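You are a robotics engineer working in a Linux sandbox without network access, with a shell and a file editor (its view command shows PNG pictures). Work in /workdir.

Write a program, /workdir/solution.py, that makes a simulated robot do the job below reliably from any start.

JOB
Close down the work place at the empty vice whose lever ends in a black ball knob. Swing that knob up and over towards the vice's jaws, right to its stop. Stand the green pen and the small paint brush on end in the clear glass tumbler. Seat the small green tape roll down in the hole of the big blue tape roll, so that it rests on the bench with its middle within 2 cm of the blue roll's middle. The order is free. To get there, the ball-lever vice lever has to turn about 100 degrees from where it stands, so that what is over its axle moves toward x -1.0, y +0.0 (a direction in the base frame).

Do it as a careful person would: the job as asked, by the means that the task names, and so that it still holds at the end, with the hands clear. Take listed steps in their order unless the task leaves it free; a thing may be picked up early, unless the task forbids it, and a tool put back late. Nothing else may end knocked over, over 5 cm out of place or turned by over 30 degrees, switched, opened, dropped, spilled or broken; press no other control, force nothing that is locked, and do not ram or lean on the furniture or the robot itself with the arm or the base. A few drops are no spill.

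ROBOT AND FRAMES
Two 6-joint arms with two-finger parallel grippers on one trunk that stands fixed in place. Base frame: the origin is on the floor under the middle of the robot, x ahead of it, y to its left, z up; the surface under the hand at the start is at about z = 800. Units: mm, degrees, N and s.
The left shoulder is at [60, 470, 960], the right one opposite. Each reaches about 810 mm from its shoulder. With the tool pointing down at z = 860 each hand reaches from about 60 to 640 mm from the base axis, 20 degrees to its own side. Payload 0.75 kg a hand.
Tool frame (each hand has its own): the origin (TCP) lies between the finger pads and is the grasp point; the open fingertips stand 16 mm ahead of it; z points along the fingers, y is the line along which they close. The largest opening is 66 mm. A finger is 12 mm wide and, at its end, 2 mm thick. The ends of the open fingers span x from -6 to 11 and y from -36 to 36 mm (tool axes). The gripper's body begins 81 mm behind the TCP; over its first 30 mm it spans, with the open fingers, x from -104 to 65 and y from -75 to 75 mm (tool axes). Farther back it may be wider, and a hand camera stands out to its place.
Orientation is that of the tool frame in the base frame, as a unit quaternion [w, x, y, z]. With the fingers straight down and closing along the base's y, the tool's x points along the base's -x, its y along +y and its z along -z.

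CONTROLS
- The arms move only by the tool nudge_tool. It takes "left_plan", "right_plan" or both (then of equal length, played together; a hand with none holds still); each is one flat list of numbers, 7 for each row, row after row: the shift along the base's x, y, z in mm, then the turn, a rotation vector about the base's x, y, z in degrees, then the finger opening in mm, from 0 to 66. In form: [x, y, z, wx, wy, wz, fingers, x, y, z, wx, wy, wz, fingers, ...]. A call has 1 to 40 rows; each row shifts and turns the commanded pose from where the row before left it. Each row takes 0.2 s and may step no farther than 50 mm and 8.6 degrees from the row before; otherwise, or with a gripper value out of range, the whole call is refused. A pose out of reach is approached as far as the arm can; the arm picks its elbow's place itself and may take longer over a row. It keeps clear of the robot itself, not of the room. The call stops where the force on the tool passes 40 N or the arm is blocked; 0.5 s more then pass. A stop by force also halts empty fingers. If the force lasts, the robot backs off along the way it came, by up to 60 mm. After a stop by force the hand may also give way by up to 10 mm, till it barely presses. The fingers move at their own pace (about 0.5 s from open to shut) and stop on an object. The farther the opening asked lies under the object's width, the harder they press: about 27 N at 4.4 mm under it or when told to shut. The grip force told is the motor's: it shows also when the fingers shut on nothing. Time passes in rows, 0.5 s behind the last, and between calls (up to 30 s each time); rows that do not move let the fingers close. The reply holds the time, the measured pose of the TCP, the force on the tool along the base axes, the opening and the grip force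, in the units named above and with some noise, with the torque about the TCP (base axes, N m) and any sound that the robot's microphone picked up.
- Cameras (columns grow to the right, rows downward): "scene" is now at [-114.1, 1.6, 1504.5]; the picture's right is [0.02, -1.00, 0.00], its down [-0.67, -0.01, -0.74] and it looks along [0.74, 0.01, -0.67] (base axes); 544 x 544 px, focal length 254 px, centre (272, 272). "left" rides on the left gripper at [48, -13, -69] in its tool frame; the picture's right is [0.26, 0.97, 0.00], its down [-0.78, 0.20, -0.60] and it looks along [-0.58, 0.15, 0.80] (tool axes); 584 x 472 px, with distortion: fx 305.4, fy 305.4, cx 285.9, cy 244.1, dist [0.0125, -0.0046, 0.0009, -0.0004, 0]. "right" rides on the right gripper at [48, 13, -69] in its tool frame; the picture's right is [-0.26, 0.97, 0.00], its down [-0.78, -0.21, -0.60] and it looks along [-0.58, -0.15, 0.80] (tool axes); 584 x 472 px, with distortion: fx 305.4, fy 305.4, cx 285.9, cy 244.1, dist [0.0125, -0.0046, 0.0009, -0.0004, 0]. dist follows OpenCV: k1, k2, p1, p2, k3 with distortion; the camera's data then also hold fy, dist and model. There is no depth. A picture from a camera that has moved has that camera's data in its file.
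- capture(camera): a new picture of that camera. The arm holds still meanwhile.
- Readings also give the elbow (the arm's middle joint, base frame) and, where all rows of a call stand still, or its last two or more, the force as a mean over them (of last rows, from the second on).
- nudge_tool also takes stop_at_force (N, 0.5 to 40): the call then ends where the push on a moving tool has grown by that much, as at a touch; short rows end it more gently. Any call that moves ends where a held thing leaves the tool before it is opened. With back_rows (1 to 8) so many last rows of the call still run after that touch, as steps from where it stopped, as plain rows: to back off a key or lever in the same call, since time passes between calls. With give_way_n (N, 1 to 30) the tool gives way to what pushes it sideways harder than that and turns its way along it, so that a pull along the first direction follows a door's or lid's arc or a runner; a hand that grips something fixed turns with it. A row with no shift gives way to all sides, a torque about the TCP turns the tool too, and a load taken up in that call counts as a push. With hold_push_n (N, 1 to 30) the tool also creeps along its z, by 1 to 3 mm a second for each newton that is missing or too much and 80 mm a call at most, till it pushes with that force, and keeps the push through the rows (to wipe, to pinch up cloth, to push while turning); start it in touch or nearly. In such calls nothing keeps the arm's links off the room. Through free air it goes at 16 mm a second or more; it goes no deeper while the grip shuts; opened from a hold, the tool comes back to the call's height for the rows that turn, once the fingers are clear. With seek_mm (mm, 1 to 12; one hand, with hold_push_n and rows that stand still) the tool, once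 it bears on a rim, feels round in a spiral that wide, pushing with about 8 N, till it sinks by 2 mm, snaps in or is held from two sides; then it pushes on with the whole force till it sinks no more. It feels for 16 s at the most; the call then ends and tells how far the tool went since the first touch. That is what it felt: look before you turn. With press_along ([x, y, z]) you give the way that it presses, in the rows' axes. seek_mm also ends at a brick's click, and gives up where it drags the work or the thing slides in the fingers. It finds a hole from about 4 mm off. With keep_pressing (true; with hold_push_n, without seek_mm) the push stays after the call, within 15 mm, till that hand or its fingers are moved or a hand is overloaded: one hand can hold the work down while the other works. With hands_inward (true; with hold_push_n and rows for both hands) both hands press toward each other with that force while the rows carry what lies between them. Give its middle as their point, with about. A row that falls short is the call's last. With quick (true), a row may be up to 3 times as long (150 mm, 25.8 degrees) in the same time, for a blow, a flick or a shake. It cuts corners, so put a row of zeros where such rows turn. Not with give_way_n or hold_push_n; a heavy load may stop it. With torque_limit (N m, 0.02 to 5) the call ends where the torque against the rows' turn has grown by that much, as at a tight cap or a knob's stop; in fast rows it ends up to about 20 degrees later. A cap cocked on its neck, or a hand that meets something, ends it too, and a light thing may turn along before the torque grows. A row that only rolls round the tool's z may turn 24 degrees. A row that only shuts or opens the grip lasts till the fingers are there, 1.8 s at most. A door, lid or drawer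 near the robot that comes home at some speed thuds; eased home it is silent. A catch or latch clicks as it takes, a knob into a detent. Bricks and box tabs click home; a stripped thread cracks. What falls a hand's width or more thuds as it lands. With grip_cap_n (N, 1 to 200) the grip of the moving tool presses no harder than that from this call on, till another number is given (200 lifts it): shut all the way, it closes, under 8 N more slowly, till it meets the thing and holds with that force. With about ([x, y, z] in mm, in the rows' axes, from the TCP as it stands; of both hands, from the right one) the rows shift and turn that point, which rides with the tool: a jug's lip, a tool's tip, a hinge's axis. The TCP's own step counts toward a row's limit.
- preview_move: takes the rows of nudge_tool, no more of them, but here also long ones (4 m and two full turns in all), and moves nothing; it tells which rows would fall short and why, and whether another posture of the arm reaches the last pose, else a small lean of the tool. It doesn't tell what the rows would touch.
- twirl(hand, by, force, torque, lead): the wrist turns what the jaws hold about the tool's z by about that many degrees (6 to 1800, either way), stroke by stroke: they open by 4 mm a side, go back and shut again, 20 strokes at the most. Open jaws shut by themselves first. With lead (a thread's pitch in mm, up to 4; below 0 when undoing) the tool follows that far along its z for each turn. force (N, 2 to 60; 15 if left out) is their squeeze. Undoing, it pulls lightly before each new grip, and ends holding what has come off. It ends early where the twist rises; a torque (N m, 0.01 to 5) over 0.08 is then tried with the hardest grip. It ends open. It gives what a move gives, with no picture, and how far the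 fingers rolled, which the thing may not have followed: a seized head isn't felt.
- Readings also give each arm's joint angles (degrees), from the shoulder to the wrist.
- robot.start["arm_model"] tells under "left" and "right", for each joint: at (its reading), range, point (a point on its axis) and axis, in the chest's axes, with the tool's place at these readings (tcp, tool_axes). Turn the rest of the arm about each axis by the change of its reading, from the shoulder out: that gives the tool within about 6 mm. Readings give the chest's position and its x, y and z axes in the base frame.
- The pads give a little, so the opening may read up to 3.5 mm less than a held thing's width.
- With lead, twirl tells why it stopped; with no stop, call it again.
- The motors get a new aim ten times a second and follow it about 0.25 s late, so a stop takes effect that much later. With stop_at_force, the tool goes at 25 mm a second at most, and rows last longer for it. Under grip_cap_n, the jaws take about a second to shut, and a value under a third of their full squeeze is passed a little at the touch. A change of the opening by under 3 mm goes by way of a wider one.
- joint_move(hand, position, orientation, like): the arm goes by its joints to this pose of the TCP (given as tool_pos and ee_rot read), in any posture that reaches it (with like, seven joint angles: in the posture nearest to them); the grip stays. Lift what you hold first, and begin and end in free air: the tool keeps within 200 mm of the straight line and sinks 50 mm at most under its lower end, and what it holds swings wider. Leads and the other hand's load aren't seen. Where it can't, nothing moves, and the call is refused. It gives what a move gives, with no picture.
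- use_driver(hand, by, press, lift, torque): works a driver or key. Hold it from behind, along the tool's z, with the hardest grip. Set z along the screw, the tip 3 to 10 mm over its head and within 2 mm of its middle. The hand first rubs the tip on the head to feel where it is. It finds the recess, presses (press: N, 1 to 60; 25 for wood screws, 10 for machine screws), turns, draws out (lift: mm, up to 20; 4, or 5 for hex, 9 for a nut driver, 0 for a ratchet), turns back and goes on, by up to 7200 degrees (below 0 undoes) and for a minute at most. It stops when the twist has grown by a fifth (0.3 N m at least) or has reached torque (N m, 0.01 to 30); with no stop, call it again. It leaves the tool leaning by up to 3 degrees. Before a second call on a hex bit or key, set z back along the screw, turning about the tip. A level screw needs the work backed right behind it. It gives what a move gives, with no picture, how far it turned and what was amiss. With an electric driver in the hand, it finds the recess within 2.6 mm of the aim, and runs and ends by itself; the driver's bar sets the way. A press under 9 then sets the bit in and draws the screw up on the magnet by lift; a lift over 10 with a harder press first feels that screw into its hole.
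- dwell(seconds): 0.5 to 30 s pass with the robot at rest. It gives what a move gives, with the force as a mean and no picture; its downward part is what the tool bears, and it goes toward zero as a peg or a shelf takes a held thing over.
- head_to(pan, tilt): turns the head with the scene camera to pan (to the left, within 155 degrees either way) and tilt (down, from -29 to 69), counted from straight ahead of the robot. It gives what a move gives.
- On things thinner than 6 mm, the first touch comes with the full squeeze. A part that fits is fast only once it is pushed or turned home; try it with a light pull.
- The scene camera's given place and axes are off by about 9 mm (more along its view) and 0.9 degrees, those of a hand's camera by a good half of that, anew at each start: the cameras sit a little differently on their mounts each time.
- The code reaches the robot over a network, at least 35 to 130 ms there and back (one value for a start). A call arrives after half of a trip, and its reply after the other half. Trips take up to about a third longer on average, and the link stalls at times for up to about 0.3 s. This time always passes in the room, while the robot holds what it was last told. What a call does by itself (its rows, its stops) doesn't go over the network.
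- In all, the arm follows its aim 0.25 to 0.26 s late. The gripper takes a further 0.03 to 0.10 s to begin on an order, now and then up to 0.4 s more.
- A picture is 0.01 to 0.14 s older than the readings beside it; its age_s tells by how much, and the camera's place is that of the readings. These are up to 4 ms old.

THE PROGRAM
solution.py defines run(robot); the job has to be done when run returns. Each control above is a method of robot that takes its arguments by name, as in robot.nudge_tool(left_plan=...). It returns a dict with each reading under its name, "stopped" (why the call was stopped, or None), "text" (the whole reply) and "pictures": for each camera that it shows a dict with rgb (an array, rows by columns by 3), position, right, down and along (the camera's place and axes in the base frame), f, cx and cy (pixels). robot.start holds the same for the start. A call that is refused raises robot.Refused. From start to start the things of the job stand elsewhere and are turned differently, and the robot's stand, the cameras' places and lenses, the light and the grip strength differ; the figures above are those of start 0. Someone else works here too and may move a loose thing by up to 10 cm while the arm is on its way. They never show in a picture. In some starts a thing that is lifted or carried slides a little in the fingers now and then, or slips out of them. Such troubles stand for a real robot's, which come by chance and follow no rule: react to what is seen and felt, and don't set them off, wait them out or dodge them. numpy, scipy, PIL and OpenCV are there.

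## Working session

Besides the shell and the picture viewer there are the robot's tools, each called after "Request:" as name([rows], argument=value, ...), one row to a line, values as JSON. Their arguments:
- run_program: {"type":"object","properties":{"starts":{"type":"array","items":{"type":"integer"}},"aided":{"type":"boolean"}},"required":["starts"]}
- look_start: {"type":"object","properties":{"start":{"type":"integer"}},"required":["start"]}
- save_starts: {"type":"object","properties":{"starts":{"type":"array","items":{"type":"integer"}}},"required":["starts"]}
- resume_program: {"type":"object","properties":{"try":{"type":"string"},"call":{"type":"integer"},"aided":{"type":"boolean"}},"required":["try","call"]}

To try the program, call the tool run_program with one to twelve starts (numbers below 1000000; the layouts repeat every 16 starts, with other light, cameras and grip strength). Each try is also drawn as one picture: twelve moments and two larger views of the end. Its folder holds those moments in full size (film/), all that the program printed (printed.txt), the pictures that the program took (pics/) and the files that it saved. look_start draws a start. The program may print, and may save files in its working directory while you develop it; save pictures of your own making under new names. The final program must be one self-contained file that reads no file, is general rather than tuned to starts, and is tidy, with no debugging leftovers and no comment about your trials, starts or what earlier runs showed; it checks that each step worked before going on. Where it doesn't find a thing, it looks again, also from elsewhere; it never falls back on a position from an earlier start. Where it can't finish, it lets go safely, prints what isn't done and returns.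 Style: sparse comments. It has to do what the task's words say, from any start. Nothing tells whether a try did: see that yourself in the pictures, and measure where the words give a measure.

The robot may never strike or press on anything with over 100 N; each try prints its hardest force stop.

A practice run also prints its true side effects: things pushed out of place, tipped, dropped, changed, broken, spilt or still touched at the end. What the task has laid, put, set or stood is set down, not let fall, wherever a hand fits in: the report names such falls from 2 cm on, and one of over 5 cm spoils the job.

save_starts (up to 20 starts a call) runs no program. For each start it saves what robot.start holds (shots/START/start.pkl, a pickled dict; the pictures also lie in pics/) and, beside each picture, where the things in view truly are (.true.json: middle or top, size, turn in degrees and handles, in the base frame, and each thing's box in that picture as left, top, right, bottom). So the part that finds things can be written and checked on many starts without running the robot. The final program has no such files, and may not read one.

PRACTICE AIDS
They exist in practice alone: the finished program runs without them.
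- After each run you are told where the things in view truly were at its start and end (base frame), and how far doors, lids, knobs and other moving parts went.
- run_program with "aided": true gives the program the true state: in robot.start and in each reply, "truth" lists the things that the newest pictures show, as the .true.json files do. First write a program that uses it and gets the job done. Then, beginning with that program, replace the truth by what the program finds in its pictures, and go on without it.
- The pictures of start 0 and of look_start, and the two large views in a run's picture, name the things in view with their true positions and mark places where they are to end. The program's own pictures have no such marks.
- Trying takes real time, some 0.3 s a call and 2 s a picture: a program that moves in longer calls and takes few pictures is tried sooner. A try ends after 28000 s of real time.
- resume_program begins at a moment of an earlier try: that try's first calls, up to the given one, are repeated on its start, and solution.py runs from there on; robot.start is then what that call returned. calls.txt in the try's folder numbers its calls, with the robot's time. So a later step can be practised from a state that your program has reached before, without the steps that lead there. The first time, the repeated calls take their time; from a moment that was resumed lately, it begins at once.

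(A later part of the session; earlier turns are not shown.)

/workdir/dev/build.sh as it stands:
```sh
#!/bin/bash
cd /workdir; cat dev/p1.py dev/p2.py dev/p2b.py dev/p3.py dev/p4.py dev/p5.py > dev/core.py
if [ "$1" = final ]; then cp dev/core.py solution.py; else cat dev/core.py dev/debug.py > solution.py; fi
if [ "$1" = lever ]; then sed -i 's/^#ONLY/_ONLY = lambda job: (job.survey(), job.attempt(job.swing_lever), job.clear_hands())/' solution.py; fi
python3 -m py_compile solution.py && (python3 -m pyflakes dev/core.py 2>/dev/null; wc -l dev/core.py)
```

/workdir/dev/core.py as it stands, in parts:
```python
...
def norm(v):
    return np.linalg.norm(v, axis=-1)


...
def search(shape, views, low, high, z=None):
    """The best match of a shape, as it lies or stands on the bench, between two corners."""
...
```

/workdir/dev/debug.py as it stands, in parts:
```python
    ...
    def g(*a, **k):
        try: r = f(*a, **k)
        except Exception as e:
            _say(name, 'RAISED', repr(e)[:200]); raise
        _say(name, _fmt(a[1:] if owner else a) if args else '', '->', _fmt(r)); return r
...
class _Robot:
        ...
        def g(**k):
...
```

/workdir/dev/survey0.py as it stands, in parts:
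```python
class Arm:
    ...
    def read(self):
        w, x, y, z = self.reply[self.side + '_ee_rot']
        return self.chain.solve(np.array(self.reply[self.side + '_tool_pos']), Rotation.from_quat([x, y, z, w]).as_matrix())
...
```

```bash
cd /workdir; dev/build.sh; for s in 38 37; do echo == $s; grep "check_load" runs/025_start$s/dbg.txt | tail -n +3 | cut -c1-80; done; f=runs/025_start38/dbg.txt; n=$(grep -n "pick (brush" $f | tail -1 | cut -d: -f1); sed -n "$((n+5)),$((n+14))p" $f | sed 's/ dq \[[^]]*\]//' | cut -c1-100; grep "search  -> <tumbler" $f | cut -c1-60 | head -4
```

```text
1422 dev/core.py
== 38
108 check_load  -> <brush [ 2.2  0.2 11.3] ax[91 -1 41] s0.75>
112 check_load  -> <brush [6.5 0.3 7.6] ax[96  1 27] s0.34>
155 check_load  -> <pen [51.1 -0.6 15.8] ax[-100    1   -9] s0.78>
159 check_load  -> <pen [51.  -0.1 15.4] ax[-100    0   -9] s0.78>
== 37
114 check_load  -> <brush [ 2.6  0.5 11.9] ax[91  0 41] s0.77>
118 check_load  -> <brush [ 4.6  0.5 11. ] ax[91  1 41] s0.75>
150 check_load  -> <pen [48.9  1.9 33.3] ax[-91  -3 -41] s0.79>
178 check_load  -> <pen [49.3 -0.1 32.4] ax[-91   0 -41] s0.80>
182 check_load  -> <pen [50.4  0.9 32.9] ax[-91  -1 -41] s0.77>
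113   move r [ 275.    0. 1036.] err [-0.5  1.   0.8] F [1 4 5] o 15.7 t 194.1
114   move r [275.  -1. 989.] err [-0.5 -0.6  0.2] F [-6 -5  2] o 15.7 t 196.0
115   move r [275.   0. 980.] err [ 2.  -0.6  1.2] F [-1 -3  2] o 15.7 t 197.6
116   move r [274.   0. 947.] err [ 0.5 -0.2  1.2] F [4 2 6] o 15.7 t 199.3
117   move r [273.   1. 945.] err [-0.9  0.1 -0.6] F [5 4 5] o 15.7 t 200.7
118   move r [274.   1. 943.] err [ 0.4 -0.  -2.1] F [2 2 2] o 15.7 t 202.1
119   move r [273.   1. 946.] err [-0.7  0.3 -0. ] F [12 12 -5] o 15.7 t 203.4
120   move r [273.  -0. 928.] err [-0.  -0.7  2.2] F [2 3 4] o 15.7 t 205.2
121   move r [273.   0. 927.] err [-0.  -0.3  1.1] F [-2 -7  4] o 15.7 t 206.5
121 carried  -> <brush [270.2   1.9 917.3] ax[ 20 -11 -97] s1.00>
 53 search  -> <tumbler [296.4 -11.8 890.6] ax[100   0   0] 
 95 search  -> <tumbler [293.9 -11.4 893.8] ax[100   0   0] 
129 search  -> <tumbler [288.3  -8.9 893.8] ax[100   0   0] 
176 search  -> <tumbler [289.3  -9.7 895.1] ax[100   0   0] 
```

```bash
cd /workdir && cat > dev/feel.py <<'EOF'
import sys,re,glob,numpy as np
for f in sorted(sum([glob.glob(f'runs/{a}*/dbg.txt') for a in sys.argv[1:]],[])):
    L=open(f).read().split('\n'); k=[i for i,l in enumerate(L) if 'squeeze (66.00,)' in l]
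    if not k: continue
    j=k[-1]-1; rows=[]
    while ' move ' in L[j]:
        m=re.search(r'move . \[(.*?)\] err \[(.*?)\].*F \[(.*?)\]',L[j]); rows.insert(0,[np.array(g.split(),float) for g in m.groups()]); j-=1
    t=np.array([-np.sin(np.radians(140)),0,np.cos(np.radians(140))]); p0=rows[0][0]
    seen=[l for l in L[k[-1]:] if 'search_knob' in l][0]; s=np.array(re.search(r'\[(.*?)\]',seen)[1].split(),float)
    print(f[5:-8].replace('start',''),'gain',*['%.1f'%((b[0]-a[0])@t/3.44) for a,b in zip(rows,rows[1:])],'| lag',*['%.1f'%(-r[1]@t/3.44) for r in rows],'| F',*['%d'%np.linalg.norm(r[2]) for r in rows[-3:]])
EOF
python3 dev/feel.py 025 024_start2 | cut -c1-140
```

```text
(no output)
```

```bash
cd /workdir && cat dev/build.sh && wc -l dev/p*.py && cat dev/p5.py
```

```text
#!/bin/bash
cd /workdir; cat dev/p1.py dev/p2.py dev/p2b.py dev/p3.py dev/p4.py dev/p5.py > dev/core.py
if [ "$1" = final ]; then cp dev/core.py solution.py; else cat dev/core.py dev/debug.py > solution.py; fi
if [ "$1" = lever ]; then sed -i 's/^#ONLY/_ONLY = lambda job: (job.survey(), job.attempt(job.swing_lever), job.clear_hands())/' solution.py; fi
python3 -m py_compile solution.py && (python3 -m pyflakes dev/core.py 2>/dev/null; wc -l dev/core.py)
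  125 dev/p1.py
  219 dev/p2.py
  274 dev/p2b.py
  210 dev/p3.py
  238 dev/p4.py
  356 dev/p5.py
 1422 total


# ---------------------------------------------------------------- the job

# Left hand poses over the bench, mirrored for the right one: x, y, z, yaw, pitch.
SURVEY = [(270, 470, 1070, 0, 0), (270, 340, 1060, 0, -10), (270, 210, 1060, -10, 0), (270, 80, 1060, -25, 5),
          (330, -10, 1080, -50, 30), (400, 110, 1060, -20, 5), (380, 180, 1070, -110, 0), (410, 250, 1060, 0, 0),
          (360, 250, 1060, 70, 0), (410, 380, 1070, 10, -5), (400, 500, 1070, -10, 0), (330, 400, 1080, -50, 25)]
LOOSE = (GREEN_ROLL, BLUE_ROLL, TUMBLER, BRUSH, PEN)
GOALS = {GREEN_ROLL: BLUE_ROLL, BRUSH: TUMBLER, PEN: TUMBLER}


class Job:
    def __init__(self, robot):
        self.robot = robot
        self.arms = [Arm(robot, 'left'), Arm(robot, 'right')]
        self.things, self.handled, self.measured = {}, {}, {}
        self.plan = self.foot = None
        self.sweeps = 0

    # Getting about and looking.

    def home(self, arm):
        return arm.chain.solve(np.array([260.0, 480 * arm.sign, 1150]), DOWN)

    def travel(self, arm, q):
        for other in self.arms:
            if other is not arm and np.abs(other.q - self.home(other)).max() > 5:
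                other.follow(self.plan.route(other, self.home(other)) if self.plan else self.home(other))
        arm.follow(self.plan.route(arm, q) if self.plan else q)

    def sweep(self, arms):
        """Pictures of the whole bench, each time from somewhat different places."""
        views, shift = [], 30 * min(self.sweeps, 1) * heading(140.0 * self.sweeps)
        self.sweeps += 1
        for arm in arms:
            for x, y, z, yaw, pitch in SURVEY:
                q = arm.chain.solve([x, y * arm.sign, z] + shift, attitude(yaw * arm.sign, pitch))
                if np.isfinite(q).all() and (not self.plan or self.plan.gap(arm, q, OPEN, load=arm.load) > 15):
                    self.travel(arm, q)
                    views.append(arm.look(past=arm.load))
        return views

    def spot(self, shape, views, near=None, reach=0):
        """Notes the best match of a thing. A weak one serves as a place to look at from close by."""
        if shape is BALL and BALL in self.handled:
            thing = search_knob(views, self.plan.room.axle)
        elif near is None:
            thing = search(shape, views, *(((450, -500), (900, 500)) if shape is BALL else ((200, -700), (600, 700))))
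        else:
            thing = search(shape, views, near[:2] - reach, near[:2] + reach, near[2])
        self.things.pop(shape, None)
        if thing.score > 0.6 * shape.enough:
            self.things[shape] = thing
            if shape is BALL and self.plan and BALL not in self.handled:
                self.plan.room.place_vice()
        return thing

    def survey(self):
        """Calibrates the arms on the bench's own landmarks, finds the things and maps what is in the way."""
        for arm in self.arms:
            arm.jump(self.home(arm))
        self.robot.head_to(pan=0, tilt=45)
        views = [View(self.robot.capture(camera='scene')['pictures']['scene'])] + self.sweep(self.arms)
        for arm in self.arms:
            arm.sight_fingers([v for v in views if v.arm is arm])
        features = match_features(views)
        calibrate(views, self.arms, features, (0.08, 0.05, 0.025, 0.012, 0.008))
        for shape in LOOSE:
            self.spot(shape, views)
        anchors = [anchor(thing, views) for thing in self.things.values()]
        calibrate(views, self.arms, features, (0.012, 0.008), [a for a in anchors if len(a[1]) > 1])
        for shape, thing in self.things.items():
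            self.things[shape] = refine(Thing(shape, np.r_[thing.p[:2], shape.z], thing.R), views)
        self.spot(BALL, views)
        self.plan = Planner(Room(views, self.things))

    def known(self, shape):
        if shape not in self.things:
            self.spot(shape, self.sweep([arm for arm in self.arms if arm.load] or self.arms))
        if shape not in self.things:
            raise Trouble(f'the {shape.name} is not to be seen')
        return self.things[shape]

    def photograph(self, arm, thing, distance, near=None):
        views, todo = [], self.plan.viewpoints(arm, thing, near, distance)
        while todo:
            self.travel(arm, todo.pop(int(np.abs(todo - arm.q).max(1).argmin())))
            views.append(arm.look(distance, arm.load))
        return views

    def inspect(self, arm, shape, near=None):
        """Measures a thing from close by, and looks around for it if it is not where it was."""
        for _ in range(3):
            last = self.known(shape)
            views = self.photograph(arm, last, 180, near)
            thing = self.spot(shape, views, last.p, 45)
            if thing.sure and shape.score(views[-1:], thing.p[None], thing.R)[0] > 0.4 * shape.enough:
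                self.measured[shape] = arm
                return thing, views
            self.things[shape] = last
            self.spot(shape, self.photograph(arm, last, 290), np.r_[last.p[:2], shape.z], 45 if shape is BALL else 170)
        raise Trouble(f'the {shape.name} is not where it seemed to be')

    def confirm(self, arm, thing, distance):
        """The thing as one picture from here shows it, at its known height; unchanged if too little of it shows."""
        view = arm.look(distance, arm.load)
        share = thing.shape.in_sight(view, thing.p, thing.R)
        if share <= GLIMPSE:
            return thing
        seen = refine(thing, [view], (2, 2, 2 if thing.shape is BALL else 1e-3), 0.002)
        if seen.score < (0.4 + 0.4 * share) * thing.shape.enough or norm(seen.p - thing.p) > 8:
            self.measured.pop(thing.shape, None)
            raise Trouble(f'the {thing.shape.name} has moved')
        return seen

    # Taking and putting.

    def holds(self, arm):
        return bool(arm.load) and 0.45 < arm.opening / arm.load.shape.width < 1.7

    def check_load(self, arm):
        """Makes sure that the load is in the fingers, and measures how it sits there."""
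        load = arm.load
        if not self.holds(arm):
            raise Trouble(f'the {load.shape.name} is not in the hand')
        view, (p, R), pad = arm.look(100), arm.pose(), 11 * UP
        pivots = np.array([[0, 1, 0], np.cross([0, 1, 0], load.R[:, 0]) if load.shape.holds else [1, 0, 0]])

        def seat(t):
            spin = turn(t[:, 3:] @ pivots)
            return apply(spin, load.p - pad) + pad + t[:, :3], spin @ load.R

        def score(t):
            where, axes = seat(t)
            unlikely = 0.004 * np.square(t / [4, 0.5, 2, np.inf, 2]).sum(1) + 0.12 * (1 - np.exp(-np.abs(t[:, 3]) / 4))
            return load.shape.score([view], p + where @ R.T, R @ axes) - unlikely

        best, value = climb(score, np.zeros(5), [4, 1, 2, 8, 2], 12)
        where, axes = seat(best[None])
        if value > 0.7 * load.shape.enough:
            arm.load = Thing(load.shape, where[0], axes[0], value)
        return arm.load

    def over_goal(self, arm, load, foot, start):
        """Joint angles like those in which the load will be let into its goal."""
        goal = GOALS[load.shape]
        _, p, R = self.plan.placing(arm, load, foot, self.known(goal), start)
        q = arm.solve(p + RISE[goal] * UP, R)
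        return q if np.isfinite(q).all() else arm.q

    def pick(self, shape):
        goal = GOALS[shape]
        arm, p, R, foot = self.plan.picking(self.arms, self.known(shape), self.known(goal))
        arm.grip = OPEN
        if foot is not None and self.measured.get(goal) is not arm:
            self.inspect(arm, goal, self.over_goal(arm, in_hand(self.things[shape], p, R), foot, arm.solve(p, R)))
        thing, _ = self.inspect(arm, shape, arm.solve(p, R))
        arm, p, R, self.foot = self.plan.picking([arm], thing, self.known(goal))
        arm.grip = shape.width + SPREAD[shape]
        self.travel(arm, arm.solve(p + HOVER * UP, R))
        arm.way_out = HOVER, 0
        arm.settle(p + HOVER * UP, R, 2)
        seen = self.confirm(arm, thing, 135)
        swivel = turn(turn_of(seen.R @ thing.R.T) * (seen.R[:, 0] @ thing.R[:, 0] > 0))
        p, R, thing = seen.p + swivel @ (p - thing.p), swivel @ R, Thing(shape, seen.p, swivel @ thing.R)
        arm.glide(p + 7 * UP, R)
        arm.settle(p + 7 * UP, R)
        arm.glide(p, R, learn=False)
        if arm.settle(p, R, 2, 1, False) > 6:
            raise Trouble(f'the fingers did not get down to the {shape.name}')
        self.handled[shape], load = arm, in_hand(thing, *arm.pose())
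        arm.squeeze(0)
        arm.load = load
        del self.things[shape]
        arm.withdraw()
        self.check_load(arm)
        return arm

    def let_go(self, arm, wider, way_out):
        self.things[arm.load.shape] = arm.carried()
        width, arm.load, arm.way_out = arm.opening, None, way_out
        arm.squeeze(width + wider)
        arm.withdraw()

    def lay_down(self, arm):
        p, R = self.plan.clearing(arm, self.things.get(GOALS[arm.load.shape]))
        self.travel(arm, arm.solve(p + HOVER * UP, R))
        arm.way_out = HOVER, 0
        arm.glide(p + UP, R, 8)
        self.let_go(arm, 14, (HOVER, 0))

    def place(self, arm):
        goal = GOALS[arm.load.shape]
        near = self.over_goal(arm, arm.load, self.foot, arm.q)
        if self.measured.get(goal) is not arm:
            self.inspect(arm, goal, near)
        elif goal is TUMBLER:
            self.travel(arm, self.plan.viewpoints(arm, self.things[goal], near, 180)[0])
            self.confirm(arm, self.things[goal], 180)
        target, rise = self.things[goal], RISE[goal] * UP
        cost, p, R = self.plan.placing(arm, arm.load, self.foot, target, near)
        if not np.isfinite(cost):
            self.lay_down(arm)
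            raise Trouble(f'no way to reach the {goal.name}')
        rest = Thing(arm.load.shape, p + R @ arm.load.p, R @ arm.load.R)
        # A long thing's foot enters near the middle of the mouth and moves aside below the rim.
        inward = (target.p - rest.p - self.foot * rest.R[:, 0]) * [0.6, 0.6, 0] if goal is TUMBLER else 0
        self.travel(arm, arm.solve(p + inward + rise, R))
        load = self.check_load(arm)
        R = rest.R @ load.R.T
        p = rest.p - R @ load.p
        arm.settle(p + inward + rise, R, 2)
        if goal is BLUE_ROLL:
            p = p + self.confirm(arm, target, 135).p - target.p
        arm.way_out = RISE[goal], 0
        if goal is TUMBLER:
            arm.glide(p + inward + (DEPTH - 18) * UP, R)
            arm.glide(p + (DEPTH - 28) * UP, R, 8)
        arm.glide(p + 20 * UP, R)
        arm.settle(p + 20 * UP, R)
        arm.glide(p, R, 8, False)
        if arm.settle(p, R, 2, 1, False) > 9:
            raise Trouble(f'the {arm.load.shape.name} did not get down into the {goal.name}')
        if goal is TUMBLER:
            self.let_go(arm, 14, (0, 55))
        else:
            self.let_go(arm, 5, arm.way_out)

    def is_put(self, shape):
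        """Looks at the goal from close by: is the thing in it?"""
        arm, goal = self.handled[shape], GOALS[shape]
        arm.grip = OPEN
        target, views = self.inspect(arm, goal)
        if goal is BLUE_ROLL:
            thing = search(shape, views, target.p[:2] - 25, target.p[:2] + 25, target.p[2] - 6)
            done = thing.sure and norm((thing.p - target.p)[:2]) < 16 and thing.p[2] < target.p[2]
        else:
            thing = search_tumbler(shape, views, target)
            done = thing.score > 0.7 * shape.enough
        if done or thing.sure:
            self.things[shape] = thing
        return done

    def put(self, shape):
        arm = next((arm for arm in self.arms if arm.load), None)
        if not arm and shape in self.handled:
            if self.is_put(shape):
                return
            self.inspect(self.handled[shape], shape)
        arm = arm or self.pick(shape)
        if self.foot is None:
            self.lay_down(arm)
            raise Trouble(f'the {shape.name} had to be laid elsewhere for a better hold')
        self.place(arm)
        if not self.is_put(shape):
            raise Trouble(f'the {shape.name} is not in the {GOALS[shape].name}')

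    # The lever.

    def lever_angle(self, knob):
        x, _, z = knob - self.plan.room.axle
        return np.degrees(np.arctan2(z, x))

    def lead_knob(self, arm, path):
        """Takes the gripped knob along; returns the lever's angle."""
        try:
            arm.follow(path, 12, False)
        finally:
            self.things[BALL] = Thing(BALL, arm.pose()[0])
        if abs(arm.opening - BALL.width) > 7:
            raise Trouble('the knob is not in the hand')
        return self.lever_angle(arm.pose()[0])

    def stroke(self, arm, knob, end, beyond=0):
        """Grips the knob and leads it to an angle, then on in small steps until it goes no farther. Returns it as seen afterwards."""
        start = self.lever_angle(knob.p)
        swing = np.linspace(start, max(end, start + 1), int(max(end - start, 0) / 9.5) + 2)
        angles = np.r_[swing, swing[-1] + np.arange(2, beyond + 1, 2)]
        axes = self.plan.swing(arm, angles)
        R = axes[0]
        self.travel(arm, arm.solve(knob.p - 50 * R[:, 2], R))
        arm.settle(knob.p - 50 * R[:, 2], R, 3, 1, False)
        p = self.confirm(arm, knob, 135).p
        self.handled[BALL], arm.way_out = arm, (0, 60)
        arm.glide(p, R, learn=False)
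        arm.settle(p, R, 2.5, 2, False)
        arm.squeeze(0)
        path = arm.solve(arm.pose()[0] + LEVER * (lever_line(angles) - lever_line(start)), axes)
        angle = self.lead_knob(arm, path[1:len(swing)])
        for q in path[len(swing):]:
            before, angle = angle, self.lead_knob(arm, q)
            if angle > end and angle - before < 0.8:
                break
        else:
            if beyond:
                raise Trouble('the lever did not come to its stop')
        arm.squeeze(OPEN)
        arm.withdraw()
        return self.inspect(arm, BALL)[0]

    def swing_lever(self):
        arm = self.arms[0 if self.known(BALL).p[1] > 0 else 1]
        arm.grip = OPEN
        knob, _ = self.inspect(arm, BALL)
        if self.lever_angle(knob.p) < LEVER_REGRIP - 9:
            knob = self.stroke(arm, knob, LEVER_REGRIP)
        knob = self.stroke(arm, knob, LEVER_SHUT, LEVER_BEYOND)
        if self.lever_angle(knob.p) < LEVER_SHUT - 1:
            raise Trouble('the lever is not at its stop')

    # Keeping on.

    def recover(self):
        """Forgets a load that is gone, opens fingers that carry nothing and leaves tight places."""
        for arm in self.arms:
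            if arm.load and not self.holds(arm):
                lost, arm.load = arm.carried(), None
                self.things[lost.shape] = Thing(lost.shape, np.r_[lost.p[:2], lost.shape.z], turn(bearing(lost.R[:, 0]) * UP))
            if not arm.load and arm.grip == 0:
                arm.squeeze(arm.opening + 25)
            arm.withdraw()

    def attempt(self, step, *arguments, tries=10):
        for _ in range(tries):
            try:
                self.recover()
                step(*arguments)
                return True
            except (Trouble, ValueError) as trouble:
                print(trouble)
        return False

    def clear_hands(self):
        for arm in self.arms:
            if arm.load:
                self.lay_down(arm)
            arm.grip = OPEN
            self.travel(arm, self.home(arm))

    def run(self):
        puts = [(f'the {shape.name} into the {goal.name}', self.put, shape) for shape, goal in GOALS.items()]
        steps = puts + [('the lever to its stop', self.swing_lever)]
        done = {name: False for name, *_ in steps}
        if self.attempt(self.survey, tries=3):
            for name, *step in steps + puts:  # the second round sees that all is still in place
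                done[name] = self.attempt(*step)
                if not done[name] and not self.attempt(self.clear_hands):
                    break
        done['the hands out of the way'] = self.attempt(self.clear_hands)
        undone = [name for name in done if not done[name]]
        print('Not done: ' + '; '.join(undone) if undone else 'The work place is closed down.')


def run(robot):
    Job(robot).run()
```

```bash
cd /workdir && cat dev/p3.py dev/p4.py
```

```text
# ---------------------------------------------------------------- arms

# Joint offsets, shift and tilt of the arm's foot, shift and tilt of its camera.
ERROR_SPREAD = np.array([1.5, 1, 1, 3, 3, 3, 3, 3, 3, 0.15, 0.15, 0.15, 6, 6, 6, 0.5, 0.5, 0.5])

# The gripper as spheres (x, y, z, radius) in the tool frame; the finger's y counts from its pad.
BODY = np.array([[x, y, -94, 13] for x in (-12, 12) for y in np.linspace(-62, 62, 7)]
                + [[x, 0, -104, 25] for x in (-82, -60, -38)] + [[47, y, -88, 20] for y in (-13, 13)]
                + [[35, 0, -115, 25], [0, 0, -125, 40], [0, 0, -160, 36], [0, 0, -200, 42]], float)
CLAW = np.array([[x * min(5 + 0.31 * d, 24), y * min(2 + 0.39 * d, 26), TIP - d, 0]
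                 for d in (0, 10, 22, 36, 50, 62, 78) for x, y in ((-1, 0), (1, 0), (-1, 1), (0, 1), (1, 1))])


def hand_spheres(opening):
    claw = CLAW + [0, opening / 2, 0, 0]
    return np.vstack([BODY, claw, claw * [1, -1, 1, 1]])


def between(stations, count):
    return np.vstack([np.linspace(a, b, count, endpoint=False) for a, b in zip(stations, stations[1:])] + [stations[-1]])


class Arm:
    """One arm. Joint angles are as the motors read them; poses are the true ones."""

    def __init__(self, robot, side):
        self.robot, self.side = robot, side
        self.sign = 1 if side == 'left' else -1
        self.reply = robot.start
        self.chain = Chain(robot.start['arm_model'][side], np.array(robot.start['chest position']))
        self.error = np.zeros(len(ERROR_SPREAD))
        self.eye = View(robot.start['pictures'][side])
        p, R = self.chain.pose(self.q)
        self.mount = R.T @ (self.eye.C - p), R.T @ self.eye.R
        self.aim = self.load = self.corners = self.way_out = None
        self.grip = OPEN
        self.drag = np.zeros((2, 6))

    @property
    def q(self):
        w, x, y, z = self.reply[self.side + '_ee_rot']
        return self.chain.solve(np.array(self.reply[self.side + '_tool_pos']), Rotation.from_quat([x, y, z, w]).as_matrix())

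    @property
    def opening(self):
        return self.reply[self.side + '_opening']

    def pose(self, q=None, error=None):
        error = self.error if error is None else error
        p, R = self.chain.pose((self.q if q is None else q) + error[:6])
        foot, tilt = self.chain.points[1], turn(error[9:12])
        return (p - foot) @ tilt.T + foot + error[6:9], tilt @ R

    def solve(self, p, R):
        foot, tilt = self.chain.points[1], turn(self.error[9:12])
        return self.chain.solve((p - foot - self.error[6:9]) @ tilt + foot, tilt.T @ R) - self.error[:6]

    def strain(self, q):
        """Grows near joint limits, a straight elbow and a straight wrist; infinite beyond them."""
        low, high = np.maximum(self.chain.low, [-180, -180, 22, -150, 7, -180]), np.minimum(self.chain.high, [180, 180, 180, 150, 180, 180])
        room = np.nan_to_num(np.minimum(q - low, high - q), nan=-1)
        soft = (np.maximum(1 - room / [10, 10, 25, 60, 25, 12], 0) ** 2).sum(-1)
        return np.where(room.min(-1) > 2, 3 * soft, np.inf)

    # The hand camera.

    def lens(self, error=None):
        error = self.error[12:] if error is None else error
        return self.mount[0] + error[:3], turn(error[3:]) @ self.mount[1]

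    def camera(self, q, error=None):
        error = self.error if error is None else error
        (p, R), (offset, axes) = self.pose(q, error), self.lens(error[12:])
        return p + R @ offset, R @ axes

    def camera_slopes(self, q):
        C, R = self.camera(q)
        changed = [self.camera(q, self.error + 0.01 * e) for e in np.eye(len(self.error))]
        return np.stack([np.c_[c - C, turn_of(r @ np.swapaxes(R, 1, 2))] for c, r in changed], -1) / 0.01

    def sight_fingers(self, views):
        """Places the camera on the gripper by where it sees the open fingertips."""
        self.corners = self.eye.flat(finger_corners(views))
        self.error[12:15] = least_squares(lambda shift: self.corner_misfit(np.r_[shift, 0, 0, 0]), np.zeros(3)).x
        for v in views:
            v.free = self.open_view(OPEN)

    def corner_misfit(self, error):
        offset, axes = self.lens(error)
        local = (np.array([[5, -OPEN / 2, TIP], [5, OPEN / 2, TIP]]) - offset) @ axes
        return 300 * (local[:, :2] / local[:, 2:] - self.corners).ravel()

    def open_view(self, opening, load=None):
        """The part of the camera's picture that the fingers and their load leave free."""
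        hidden = np.zeros_like(self.eye.grey)
        offset, axes = self.lens()
        for side in (-1, 1):
            local = ((FINGER + [0, opening / 2, 0]) * [1, side, 1] - offset) @ axes
            outline = cv2.convexHull(self.eye.pixels(local).astype(np.int32))
            cv2.fillConvexPoly(hidden, outline, 1)
            cv2.polylines(hidden, [outline], True, 1, 7)
        for *centre, radius in load.spheres() if load else ():
            local = (centre + (radius + 2) * np.vstack([heading(np.arange(0, 360, 30)), UP, -UP]) - offset) @ axes
            if local[:, 2].min() > 15:
                cv2.fillConvexPoly(hidden, cv2.convexHull(self.eye.pixels(local).astype(np.int32)), 1)
        return 1 - hidden

    def look(self, distance=300, past=None):
        """A picture of what lies at about that distance, beyond the load if one is given."""
        view = View(self.robot.capture(camera=self.side)['pictures'][self.side], self, distance)
        view.free = self.open_view(self.opening, past)
        return view

    # Motion.

    def lead(self, q, way):
        """How far the command must lie beyond q to carry the arm's weight and, moving that way, overcome its friction."""
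        p, R, axes, points = self.chain.frames(q)
        torque = np.zeros(q.shape)
        for centre, mass, count in ((points[..., 2, :], 0.8, 2), (points[..., 4, :], 0.6, 3), (p - 110 * R[..., 2], 0.75, 6)):
            torque[..., :count] += (axes * np.cross(centre[..., None, :] - points, -0.0098 * mass * UP)).sum(-1)[..., :count]
        sag = torque * [0, 0.175, 0, 0.6, 0, 0] + [0, 0.09, 0.32, 0, 0, 0]
        friction = np.abs(torque) * [0, 0.075, 0, 0, 0, 0] + [0.15, 0.52, 0.4, 0.12, 0.2, 0.22]
        return way * friction - sag + (self.drag[0] * (1 - way) + self.drag[1] * (1 + way)) / 2

    def command(self, control, **arguments):
        try:
            self.reply = getattr(self.robot, control)(**arguments)
        except self.robot.Refused as refusal:
            raise Trouble(f'the {self.side} arm refused: {refusal}') from refusal
        if self.reply['stopped']:
            self.aim = None
            raise Trouble(f"the {self.side} arm stopped: {self.reply['stopped']}")

    def jump(self, q):
        """A joint move, after which the commanded pose is known."""
        aim = q + self.lead(q, 0)
        p, R = self.chain.pose(aim)
        x, y, z, w = Rotation.from_matrix(R).as_quat()
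        self.command('joint_move', hand=self.side, position=p.tolist(), orientation=[w, x, y, z], like=np.insert(aim, 2, 0).tolist())
        self.aim = aim

    def steps(self, path):
        p, R = self.chain.pose(path)
        return np.c_[np.diff(p, axis=0), turn_of(R[1:] @ np.swapaxes(R[:-1], 1, 2))]

    def send(self, aims):
        if self.aim is None:
            self.jump(self.q)
        path = np.vstack([self.aim, aims])
        rows = self.steps(path)
        parts = np.maximum(norm(rows[:, :3]) / 44, norm(rows[:, 3:]) / 7.8).astype(int) + 1
        path = np.vstack([between(pair, n)[:-1] for pair, n in zip(zip(path, path[1:]), parts)] + [path[-1]])
        rows = np.c_[self.steps(path), np.full(len(path) - 1, self.grip)]
        for chunk in np.array_split(rows, (len(rows) + 39) // 40):
            self.command('nudge_tool', **{self.side + '_plan': chunk.ravel().tolist()})
        self.aim = path[-1]

    def follow(self, path, pace=32.0, learn=True):
        """Leads the joints through the path, at most pace millimetres a row."""
        path = between(np.vstack([self.q, path]), 8)
        if not np.isfinite(path).all():
            raise Trouble('the way is out of reach')
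        rows = self.steps(path)
        length = np.r_[0, np.cumsum(np.maximum(norm(rows[:, :3]), 4.6 * norm(rows[:, 3:])) + 1e-9)]
        share = np.cumsum(np.r_[0, 0.5, np.ones(int(length[-1] / pace)), 0.5, 0.15])
        path = np.stack([np.interp(share / share[-1] * length[-1], length, joint) for joint in path.T], 1)
        way = np.clip(np.diff(path, axis=0) / np.diff(share)[:, None] / 0.04, -1, 1)
        aims = path[1:] + self.lead(path[1:], way)
        self.send(np.vstack([aims, aims[-1]]))
        for side in (0, 1) if learn else ():
            moved = way[-1] * (2 * side - 1) > 0.9
            self.drag[side] = np.clip(self.drag[side] + 0.7 * moved * (path[-1] - self.q), -0.7, 0.7)

    def straight(self, p, R=None):
        start, axes = self.pose()
        share = np.linspace(0, 1, 9)[1:, None]
        return self.solve(start + share * (p - start), turn(share * turn_of((axes if R is None else R) @ axes.T)) @ axes)

    def settle(self, p, R, tolerance=1.0, tries=4, learn=True):
        """Corrects until the tool is at the pose; returns how far off it stays."""
        for _ in range(tries):
            if norm(self.pose()[0] - p) < tolerance:
                break
            self.follow(self.solve(p, R), learn=learn)
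        return norm(self.pose()[0] - p)

    def glide(self, p, R=None, pace=14.0, learn=True):
        self.follow(self.straight(p, R), pace, learn)

    def squeeze(self, grip):
        """Moves the fingers while the joints rest."""
        self.grip = float(np.clip(grip, 0, OPEN))
        self.send(np.tile(self.q + self.lead(self.q, 0), (6, 1)))

    def withdraw(self):
        """Leaves a tight place by the way noted on entering it, as far as the arm reaches."""
        if self.way_out:
            (up, back), (p, R) = self.way_out, self.pose()
            path = self.straight(p + up * UP - back * R[:, 2])
            path = path[np.isfinite(path).all(1).cumprod() > 0]
            if len(path):
                self.follow(path, 14)
        self.way_out = None

    def carried(self):
        p, R = self.pose()
        return Thing(self.load.shape, p + R @ self.load.p, R @ self.load.R)


# ---------------------------------------------------------------- planning

class Planner:
    """Weighs postures against the arm's limits and the obstacles."""

    def __init__(self, room):
        self.room = room

    def gap(self, arm, q, opening, skip=(), load=None):
        """Least clearance of the hand, forearm and load. That of fingers and load counts for more."""
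        p, R = arm.pose(q)
        spheres = np.vstack([hand_spheres(opening), load.spheres()]) if load else hand_spheres(opening)
        elbow, wrist = np.moveaxis(arm.chain.frames(q + arm.error[:6])[3][..., [2, 4], :], -2, 0)
        forearm = np.stack([wrist + share * (elbow - wrist) for share in (0.2, 0.4, 0.6)], -2)
        points = np.concatenate([forearm, p[..., None, :] + spheres[:, :3] @ np.swapaxes(R, -1, -2)], -2)
        radii, bulky = np.r_[36, 36, 36, spheres[:, 3]], np.arange(len(spheres) + 3) < len(BODY) + 3
        gap = np.minimum(self.room.distance(points, skip), np.where(bulky, points[..., 2] - BENCH, np.inf)) - radii
        return (gap * np.where(bulky, 1, 2.5)).min(-1)

    def cost(self, arm, q, opening, skip=(), load=None):
        cost = arm.strain(q)
        ok = np.isfinite(cost)
        if ok.any():
            gap = in_parts(lambda part: self.gap(arm, part, opening, skip, load), q[ok], 500)
            cost[ok] += np.where(gap > 2, 8 * np.maximum(1 - gap / 32, 0) ** 2, np.inf)
        return cost

    def route(self, arm, goal):
        """Joint stations to the goal, lifting the arm at the shoulder where that gives more room."""
        lift, options = np.eye(6)[1], []
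        for first, last in zip(*grid(*[[0, 6, 14, 26, 38, 52]] * 2)):
            stations = np.array([arm.q, arm.q - first * lift, goal - last * lift, goal])
            path = np.vstack([between(stations[:2], 3)[1:], between(stations[1:3], 24), between(stations[2:], 3)[:-1]])
            if stations[:, 1].min() > arm.chain.low[1] + 2:
                gap = self.gap(arm, path, max(arm.opening, arm.grip), load=arm.load)
                over = arm.pose(path)[0][:, 2].min() - min(arm.pose(stations[[0, 3]])[0][:, 2])
                options.append(((np.maximum(1 - gap / 45, 0) ** 3).sum() + 0.017 * np.hypot(first, last) - 0.02 * min(over, 0), gap.min(), stations))
        _, gap, stations = min(options, key=lambda option: option[0], default=(0, -np.inf, None))
        if gap < min(0, self.gap(arm, arm.q, arm.opening, load=arm.load) - 1):
            raise Trouble('no free way for the arm')
        return stations[1:]

    def viewpoints(self, arm, thing, near, distance):
        """Postures like near from which the hand camera has the thing in clear sight, from different sides."""
        near = arm.q if near is None else near
        usual, (offset, axes) = arm.pose(near)[1], arm.lens()
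        choices = np.concatenate([attitude(*grid(np.arange(-180, 180, 20), np.arange(-30, 81, 15))), [usual]])
        k, ahead, aside, reach = grid(np.arange(len(choices)), [-0.15, -0.35], np.linspace(-0.6, 0.6, 5), [distance, distance + 50])
        R = choices[k]
        sight = apply(R, unit(np.c_[ahead, aside - offset[1] / distance, np.ones(len(k))]))
        C = thing.p + thing.R @ thing.shape.points.mean(0) - reach[:, None] * sight
        q = arm.solve(C - apply(R, offset), R)
        marks = thing.p + thing.shape.points @ thing.R.T
        free = arm.open_view(arm.opening if arm.load else arm.grip, arm.load)
        seen = in_parts(lambda i: lookup(free, arm.eye.pixels((marks - C[i, None]) @ (R[i] @ axes))).mean(1), np.arange(len(C)))
        slant = 0 if thing.shape is BALL else np.maximum(np.degrees(np.arccos(-sight[:, 2])) - 22, 0) ** 2 / 160
        unlike = norm(turn_of(R @ usual.T)) / (50 if thing.shape is TUMBLER else 25) + np.abs(q - near).max(1) / 60
        cost = 8 * (1 - seen) + slant + (reach - distance) / 80 + unlike + np.maximum(48 - q[:, 2], 0) / 6
        cost = np.where(np.isfinite(arm.strain(q)), cost, np.inf)
        best = np.argsort(cost)[:600]
        q, C, R, sight, cost = q[best], C[best], R[best], sight[best], cost[best]
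        rays = marks[::4, None] + np.linspace(0.08, 0.7, 12)[:, None] * (C[:, None, None] - marks[::4, None])
        cost += 8 * (self.room.distance(rays, [thing.shape]).min(2) < 4).mean(1)
        cost += self.cost(arm, q, max(arm.opening, arm.grip), load=arm.load)
        lowest = hand_spheres(OPEN) if not arm.load else np.vstack([hand_spheres(OPEN), arm.load.spheres()])
        cost[(C[:, 2:] + R[:, 2] @ (lowest[:, :3] - offset).T).min(1) < BENCH + 35] = np.inf
        if arm.load:
            cost += np.clip((self.room.front + 50 - (C + R @ (arm.load.p - offset))[:, 0]) / 15, 0, 6)
        chosen = []
        while len(chosen) < 3 and np.isfinite(cost).any():
            k = cost.argmin()
            chosen.append(q[k])
            cost = cost + 12 * np.maximum(1 - norm(sight - sight[k]) / 0.4, 0)
        if not chosen:
            raise Trouble(f'no place to see the {thing.shape.name} from')
        return chosen

    def grasps(self, thing, holds):
        """Candidate tool poses on a thing that lies on the bench, its lower end in its own frame, and how poor each hold is."""
        shape = thing.shape
        raised = thing.p[2] - shape.z
        if shape is GREEN_ROLL:
            side, flip, tilt = grid(np.arange(0, 360, 20), [-90, 90], [-15, 0, 15])
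            spot, R = thing.p + shape.wall[0] * heading(side), attitude(side + flip, tilt)
            tips, feet, cost = BENCH + raised + 9.5, np.zeros(len(side)), np.abs(tilt) / 20
        else:
            k, tilt, twist, way = grid(np.arange(len(holds)), [-33, -24, -15, -5], [0, -7, 7], [1, -1])
            feet, grips, cost = np.array(holds, float)[k].T
            spot = thing.p + grips[:, None] * thing.R[:, 0]
            R = attitude(bearing(thing.R[:, 0]) + np.where(feet * way > 0, 180, 0) + twist, way * tilt)
            tips, cost = BENCH + (raised if raised > 5 else min(raised, 0) / 2), cost + np.abs(twist) / 5 + (tilt / 33) ** 2 + 4 * (way < 0)
        p = spot - 11 * R[..., 2]
        p[:, 2] = tips - TIP * R[:, 2, 2] + 5 * np.abs(R[:, 2, 0])
        return p, R, feet, cost

    def rests(self, load, foot, goal):
        """Candidate tool poses in which the load rests in the goal thing, and how far from ideal each is."""
        if load.shape is GREEN_ROLL:
            R = turn(np.arange(0, 360, 15)[:, None] * UP) @ load.R.T
            outward = unit(apply(R, -load.p) * [1, 1, 0])
            p = goal.p + (GREEN_ROLL.z - BLUE_ROLL.z) * UP - 3.5 * outward - apply(R, load.p)
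            return p, R, np.zeros(len(p))
        if load.shape is BRUSH:
            lean = np.arange(0.0, 360, 15)
            feet, rolls = 4 * heading(lean), [0, 180]
        else:
            lean, along, aside = grid(np.arange(0.0, 360, 15), np.arange(-4, 23, 5), np.arange(-16, 17, 8))
            feet, rolls = along[:, None] * heading(lean) + aside[:, None] * heading(lean + 90), np.arange(0, 360, 20)
        t = np.c_[feet[:, :2], np.full(len(lean), 4), RIM_CROSSING[load.shape] * heading(lean)[:, :2], lean]
        cost = (np.maximum(norm(feet) - 14, 0) / 8) ** 2 + np.abs(norm(t[:, :2] - t[:, 3:5]) - 18) / 20
        other = self.room.things.get(PEN if load.shape is BRUSH else BRUSH)
        if other and norm(other.p - goal.p) < 60:
            p, R = standing(t, goal, foot)
            points = p[:, None, None] + (load.shape.spheres[:, :3] @ np.swapaxes(R, 1, 2))[:, None] + np.arange(0, 110, 10)[:, None, None] * UP
            gap = (other.distance(points) - load.shape.spheres[:, 3]).min((1, 2))
            cost = cost + 5 * np.maximum(1 - gap / 10, 0) ** 2
        best = []
        for direction in np.unique(lean):
            own = np.nonzero(lean == direction)[0]
            best.append(own[cost[own].argmin()])
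        k, roll = grid(best, rolls)
        p, R = standing(t[k] + roll[:, None] * np.eye(6)[5], goal, foot)
        R = R @ load.R.T
        return p - apply(R, load.p), R, cost[k] + 3 * np.maximum(R[:, 2, 2] + 0.7, 0)

    def placing(self, arm, load, foot, goal, start):
        """The best pose in which to let go of the load, coming from these joint angles: (cost, position, axes)."""
        p, R, cost = self.rests(load, foot, goal)
        width, rise = load.shape.width, RISE[goal.shape]
        stages = [(0.3 * rise * UP, width), (0.6 * rise * UP, width), (rise * UP, width)]
        if goal.shape is TUMBLER:
            stages.append((-55 * R[..., 2], width + 14))
        skip = [load.shape, BLUE_ROLL] if goal.shape is BLUE_ROLL else [load.shape]
        q = arm.solve(p, R)
        cost = cost + self.cost(arm, q, width + 14, skip) + np.nan_to_num(np.abs(q - start).max(1)) / 200
        for shift, opening in stages:
            ok = np.isfinite(cost)
            if ok.any():
                cost[ok] += 0.4 * self.cost(arm, arm.solve((p + shift)[ok], R[ok]), opening, skip)
        k = cost.argmin()
        return cost[k], p[k], R[k]

    def takings(self, arms, thing, holds):
        """The better ways to get the fingers round the thing: (cost, arm, position, axes, lower end)."""
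        p, R, feet, poor = self.grasps(thing, holds)
        opening, options = thing.shape.width + SPREAD[thing.shape], []
        for arm in arms:
            cost = poor + self.cost(arm, arm.solve(p, R), opening, [thing.shape])
            cost = cost + 0.5 * self.cost(arm, arm.solve(p + HOVER * UP, R), opening, [thing.shape])
            cost = cost + 0.3 * arm.strain(arm.solve(p + 2.5 * HOVER * UP, R)).clip(0, 10)
            options += [(cost[k], arm, p[k], R[k], feet[k]) for k in np.argsort(cost)[:14] if np.isfinite(cost[k])]
        return options

    def picking(self, arms, thing, goal):
        """The best way to take the thing: (arm, position, axes, lower end). With no lower end it has to be laid elsewhere first."""
        options = [(cost + self.placing(arm, in_hand(thing, p, R), foot, goal, arm.solve(p, R))[0], arm, p, R, foot)
                   for cost, arm, p, R, foot in self.takings(arms, thing, thing.shape.holds)]
        makeshift = [(end, grip, abs(grip) / 30) for end in (-1, 1) for grip in thing.shape.span]
        options += [(cost + REGRIP, arm, p, R, None) for cost, arm, p, R, _ in self.takings(arms, thing, makeshift)]
        best = min(options, key=lambda option: option[0], default=[np.inf])
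        if not np.isfinite(best[0]):
            raise Trouble(f'no way to reach the {thing.shape.name}')
        return best[1:]

    def clearing(self, arm, goal):
        """A tool pose in which the load lies on a free part of the bench, not far from the goal."""
        load, now = arm.load, arm.carried()
        x, y, spin = grid(*[np.arange(-200, 201, 25)] * 2, np.arange(-90, 91, 30))
        where, axes = np.c_[now.p[0] + x, now.p[1] + y, np.full(len(x), load.shape.z)], turn((bearing(now.R[:, 0]) + spin)[:, None] * UP)
        points = where[:, None] + load.shape.spheres[:, :3] @ np.swapaxes(axes, 1, 2)
        free = np.minimum(self.room.distance(points, [load.shape]), points[..., 0] - self.room.front).min(1)
        R = axes @ load.R.T
        p = where - apply(R, load.p)
        cost = np.maximum(65 - free, 0) / 6 + (np.hypot(x, y) + np.abs(spin) + (norm(where - goal.p) if goal else 0)) / 100
        cost += self.cost(arm, arm.solve(p, R), arm.opening + 14, [load.shape]) + arm.strain(arm.solve(p + HOVER * UP, R))
        k = cost.argmin()
        if not np.isfinite(cost[k]):
            raise Trouble(f'no free place for the {load.shape.name}')
        return p[k], R[k]

    def holding_knob(self, arm, angle, R, back=0):
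        """Joint angles and cost of tool axes at the knob, or that far behind it."""
        knob = self.room.axle + LEVER * lever_line(angle)
        p = knob - back * R[..., 2]
        gap = (rod_distance(p[..., None, :] + BODY[:, :3] @ np.swapaxes(R, -1, -2), self.room.axle, knob) - BODY[:, 3]).min(-1)
        q = arm.solve(p, R)
        return q, self.cost(arm, q, OPEN, [BALL]) + np.where(gap > 3, 8 * np.maximum(1 - gap / 25, 0) ** 2, np.inf)

    def swing(self, arm, angles):
        """The tool's axes for leading the knob through these angles.

        At both ends shoulder and elbow should turn the same way: against each other, their friction reads as a large force."""
        skew, dip = np.meshgrid(-arm.sign * np.arange(0, 61, 10), np.arange(-15, 130, 0.8), indexing='ij')
        rod, ahead = [lever_line(angles + a)[:, None, None] for a in (0, 90)]
        skew, pivot = np.radians(skew)[..., None], np.radians(angles[:, None, None] + dip)[..., None]
        y = np.cos(skew) * [0, 1, 0] + np.sin(skew) * ahead
        z = np.cos(pivot) * rod + np.sin(pivot) * np.cross(y, rod)
        R = np.stack([np.cross(y, z), y, z], -1)
        last, total = self.holding_knob(arm, angles[0], R[0])
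        total, before = total + self.holding_knob(arm, angles[0], R[0], 50)[1] + np.abs(skew[..., 0]), []
        for angle, gain, axes in zip(angles[1:], np.diff(angles), R[1:]):
            q, cost = self.holding_knob(arm, angle, axes)
            change = np.nan_to_num(q[:, None] - last[:, :, None])
            together = np.maximum(change[..., 1:3].min(-1), -change[..., 1:3].max(-1))
            against = 0 if LEVER_REGRIP < angle <= LEVER_SHUT else np.maximum(1 - together / 1.4, 0)
            ways = total[..., None] + (2 + gain / 2) * against + 0.03 * np.square(change).max(-1) / gain
            last, total = q, ways.min(1) + gain * (cost / 15 + (50 / np.nan_to_num(q[..., 2], nan=1)) ** 3)
            before.append(ways.argmin(1))
        total = total + self.holding_knob(arm, angles[-1], R[-1], 60)[1]
        if not np.isfinite(total.min()):
            raise Trouble('no way to reach the knob')
        hold, *pivots = np.unravel_index(total.argmin(), total.shape)
        for choice in before[::-1]:
            pivots.insert(0, choice[hold, pivots[0]])
        return R[np.arange(len(angles)), hold, pivots]


HOVER = 40.0
REGRIP = 40.0  # the cost of laying a thing elsewhere first
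SPREAD = {GREEN_ROLL: 15, PEN: 24, BRUSH: 22}
RISE = {BLUE_ROLL: 45, TUMBLER: 110}
RIM_CROSSING = {BRUSH: 22, PEN: 26}


def in_hand(thing, p, R):
    """The thing in the frame of a tool that closes on it at this pose."""
    where, axes = R.T @ (thing.p - p), R.T @ thing.R
    if thing.shape.holds:
        grip = where - (where @ axes[:, 0]) * axes[:, 0]
        long = unit(axes[:, 0] * [1, 0, 1])
        where = grip * [1, 0, 1] + (where @ axes[:, 0]) * long
        side = np.array([0, np.sign(axes[1, 1]), 0])
        axes = np.c_[long, side, np.cross(long, side)]
    else:
        where[1] = np.sign(where[1]) * np.sqrt(max(thing.shape.wall[0] ** 2 - where[0] ** 2, 0))
    return Thing(thing.shape, where, axes)
```

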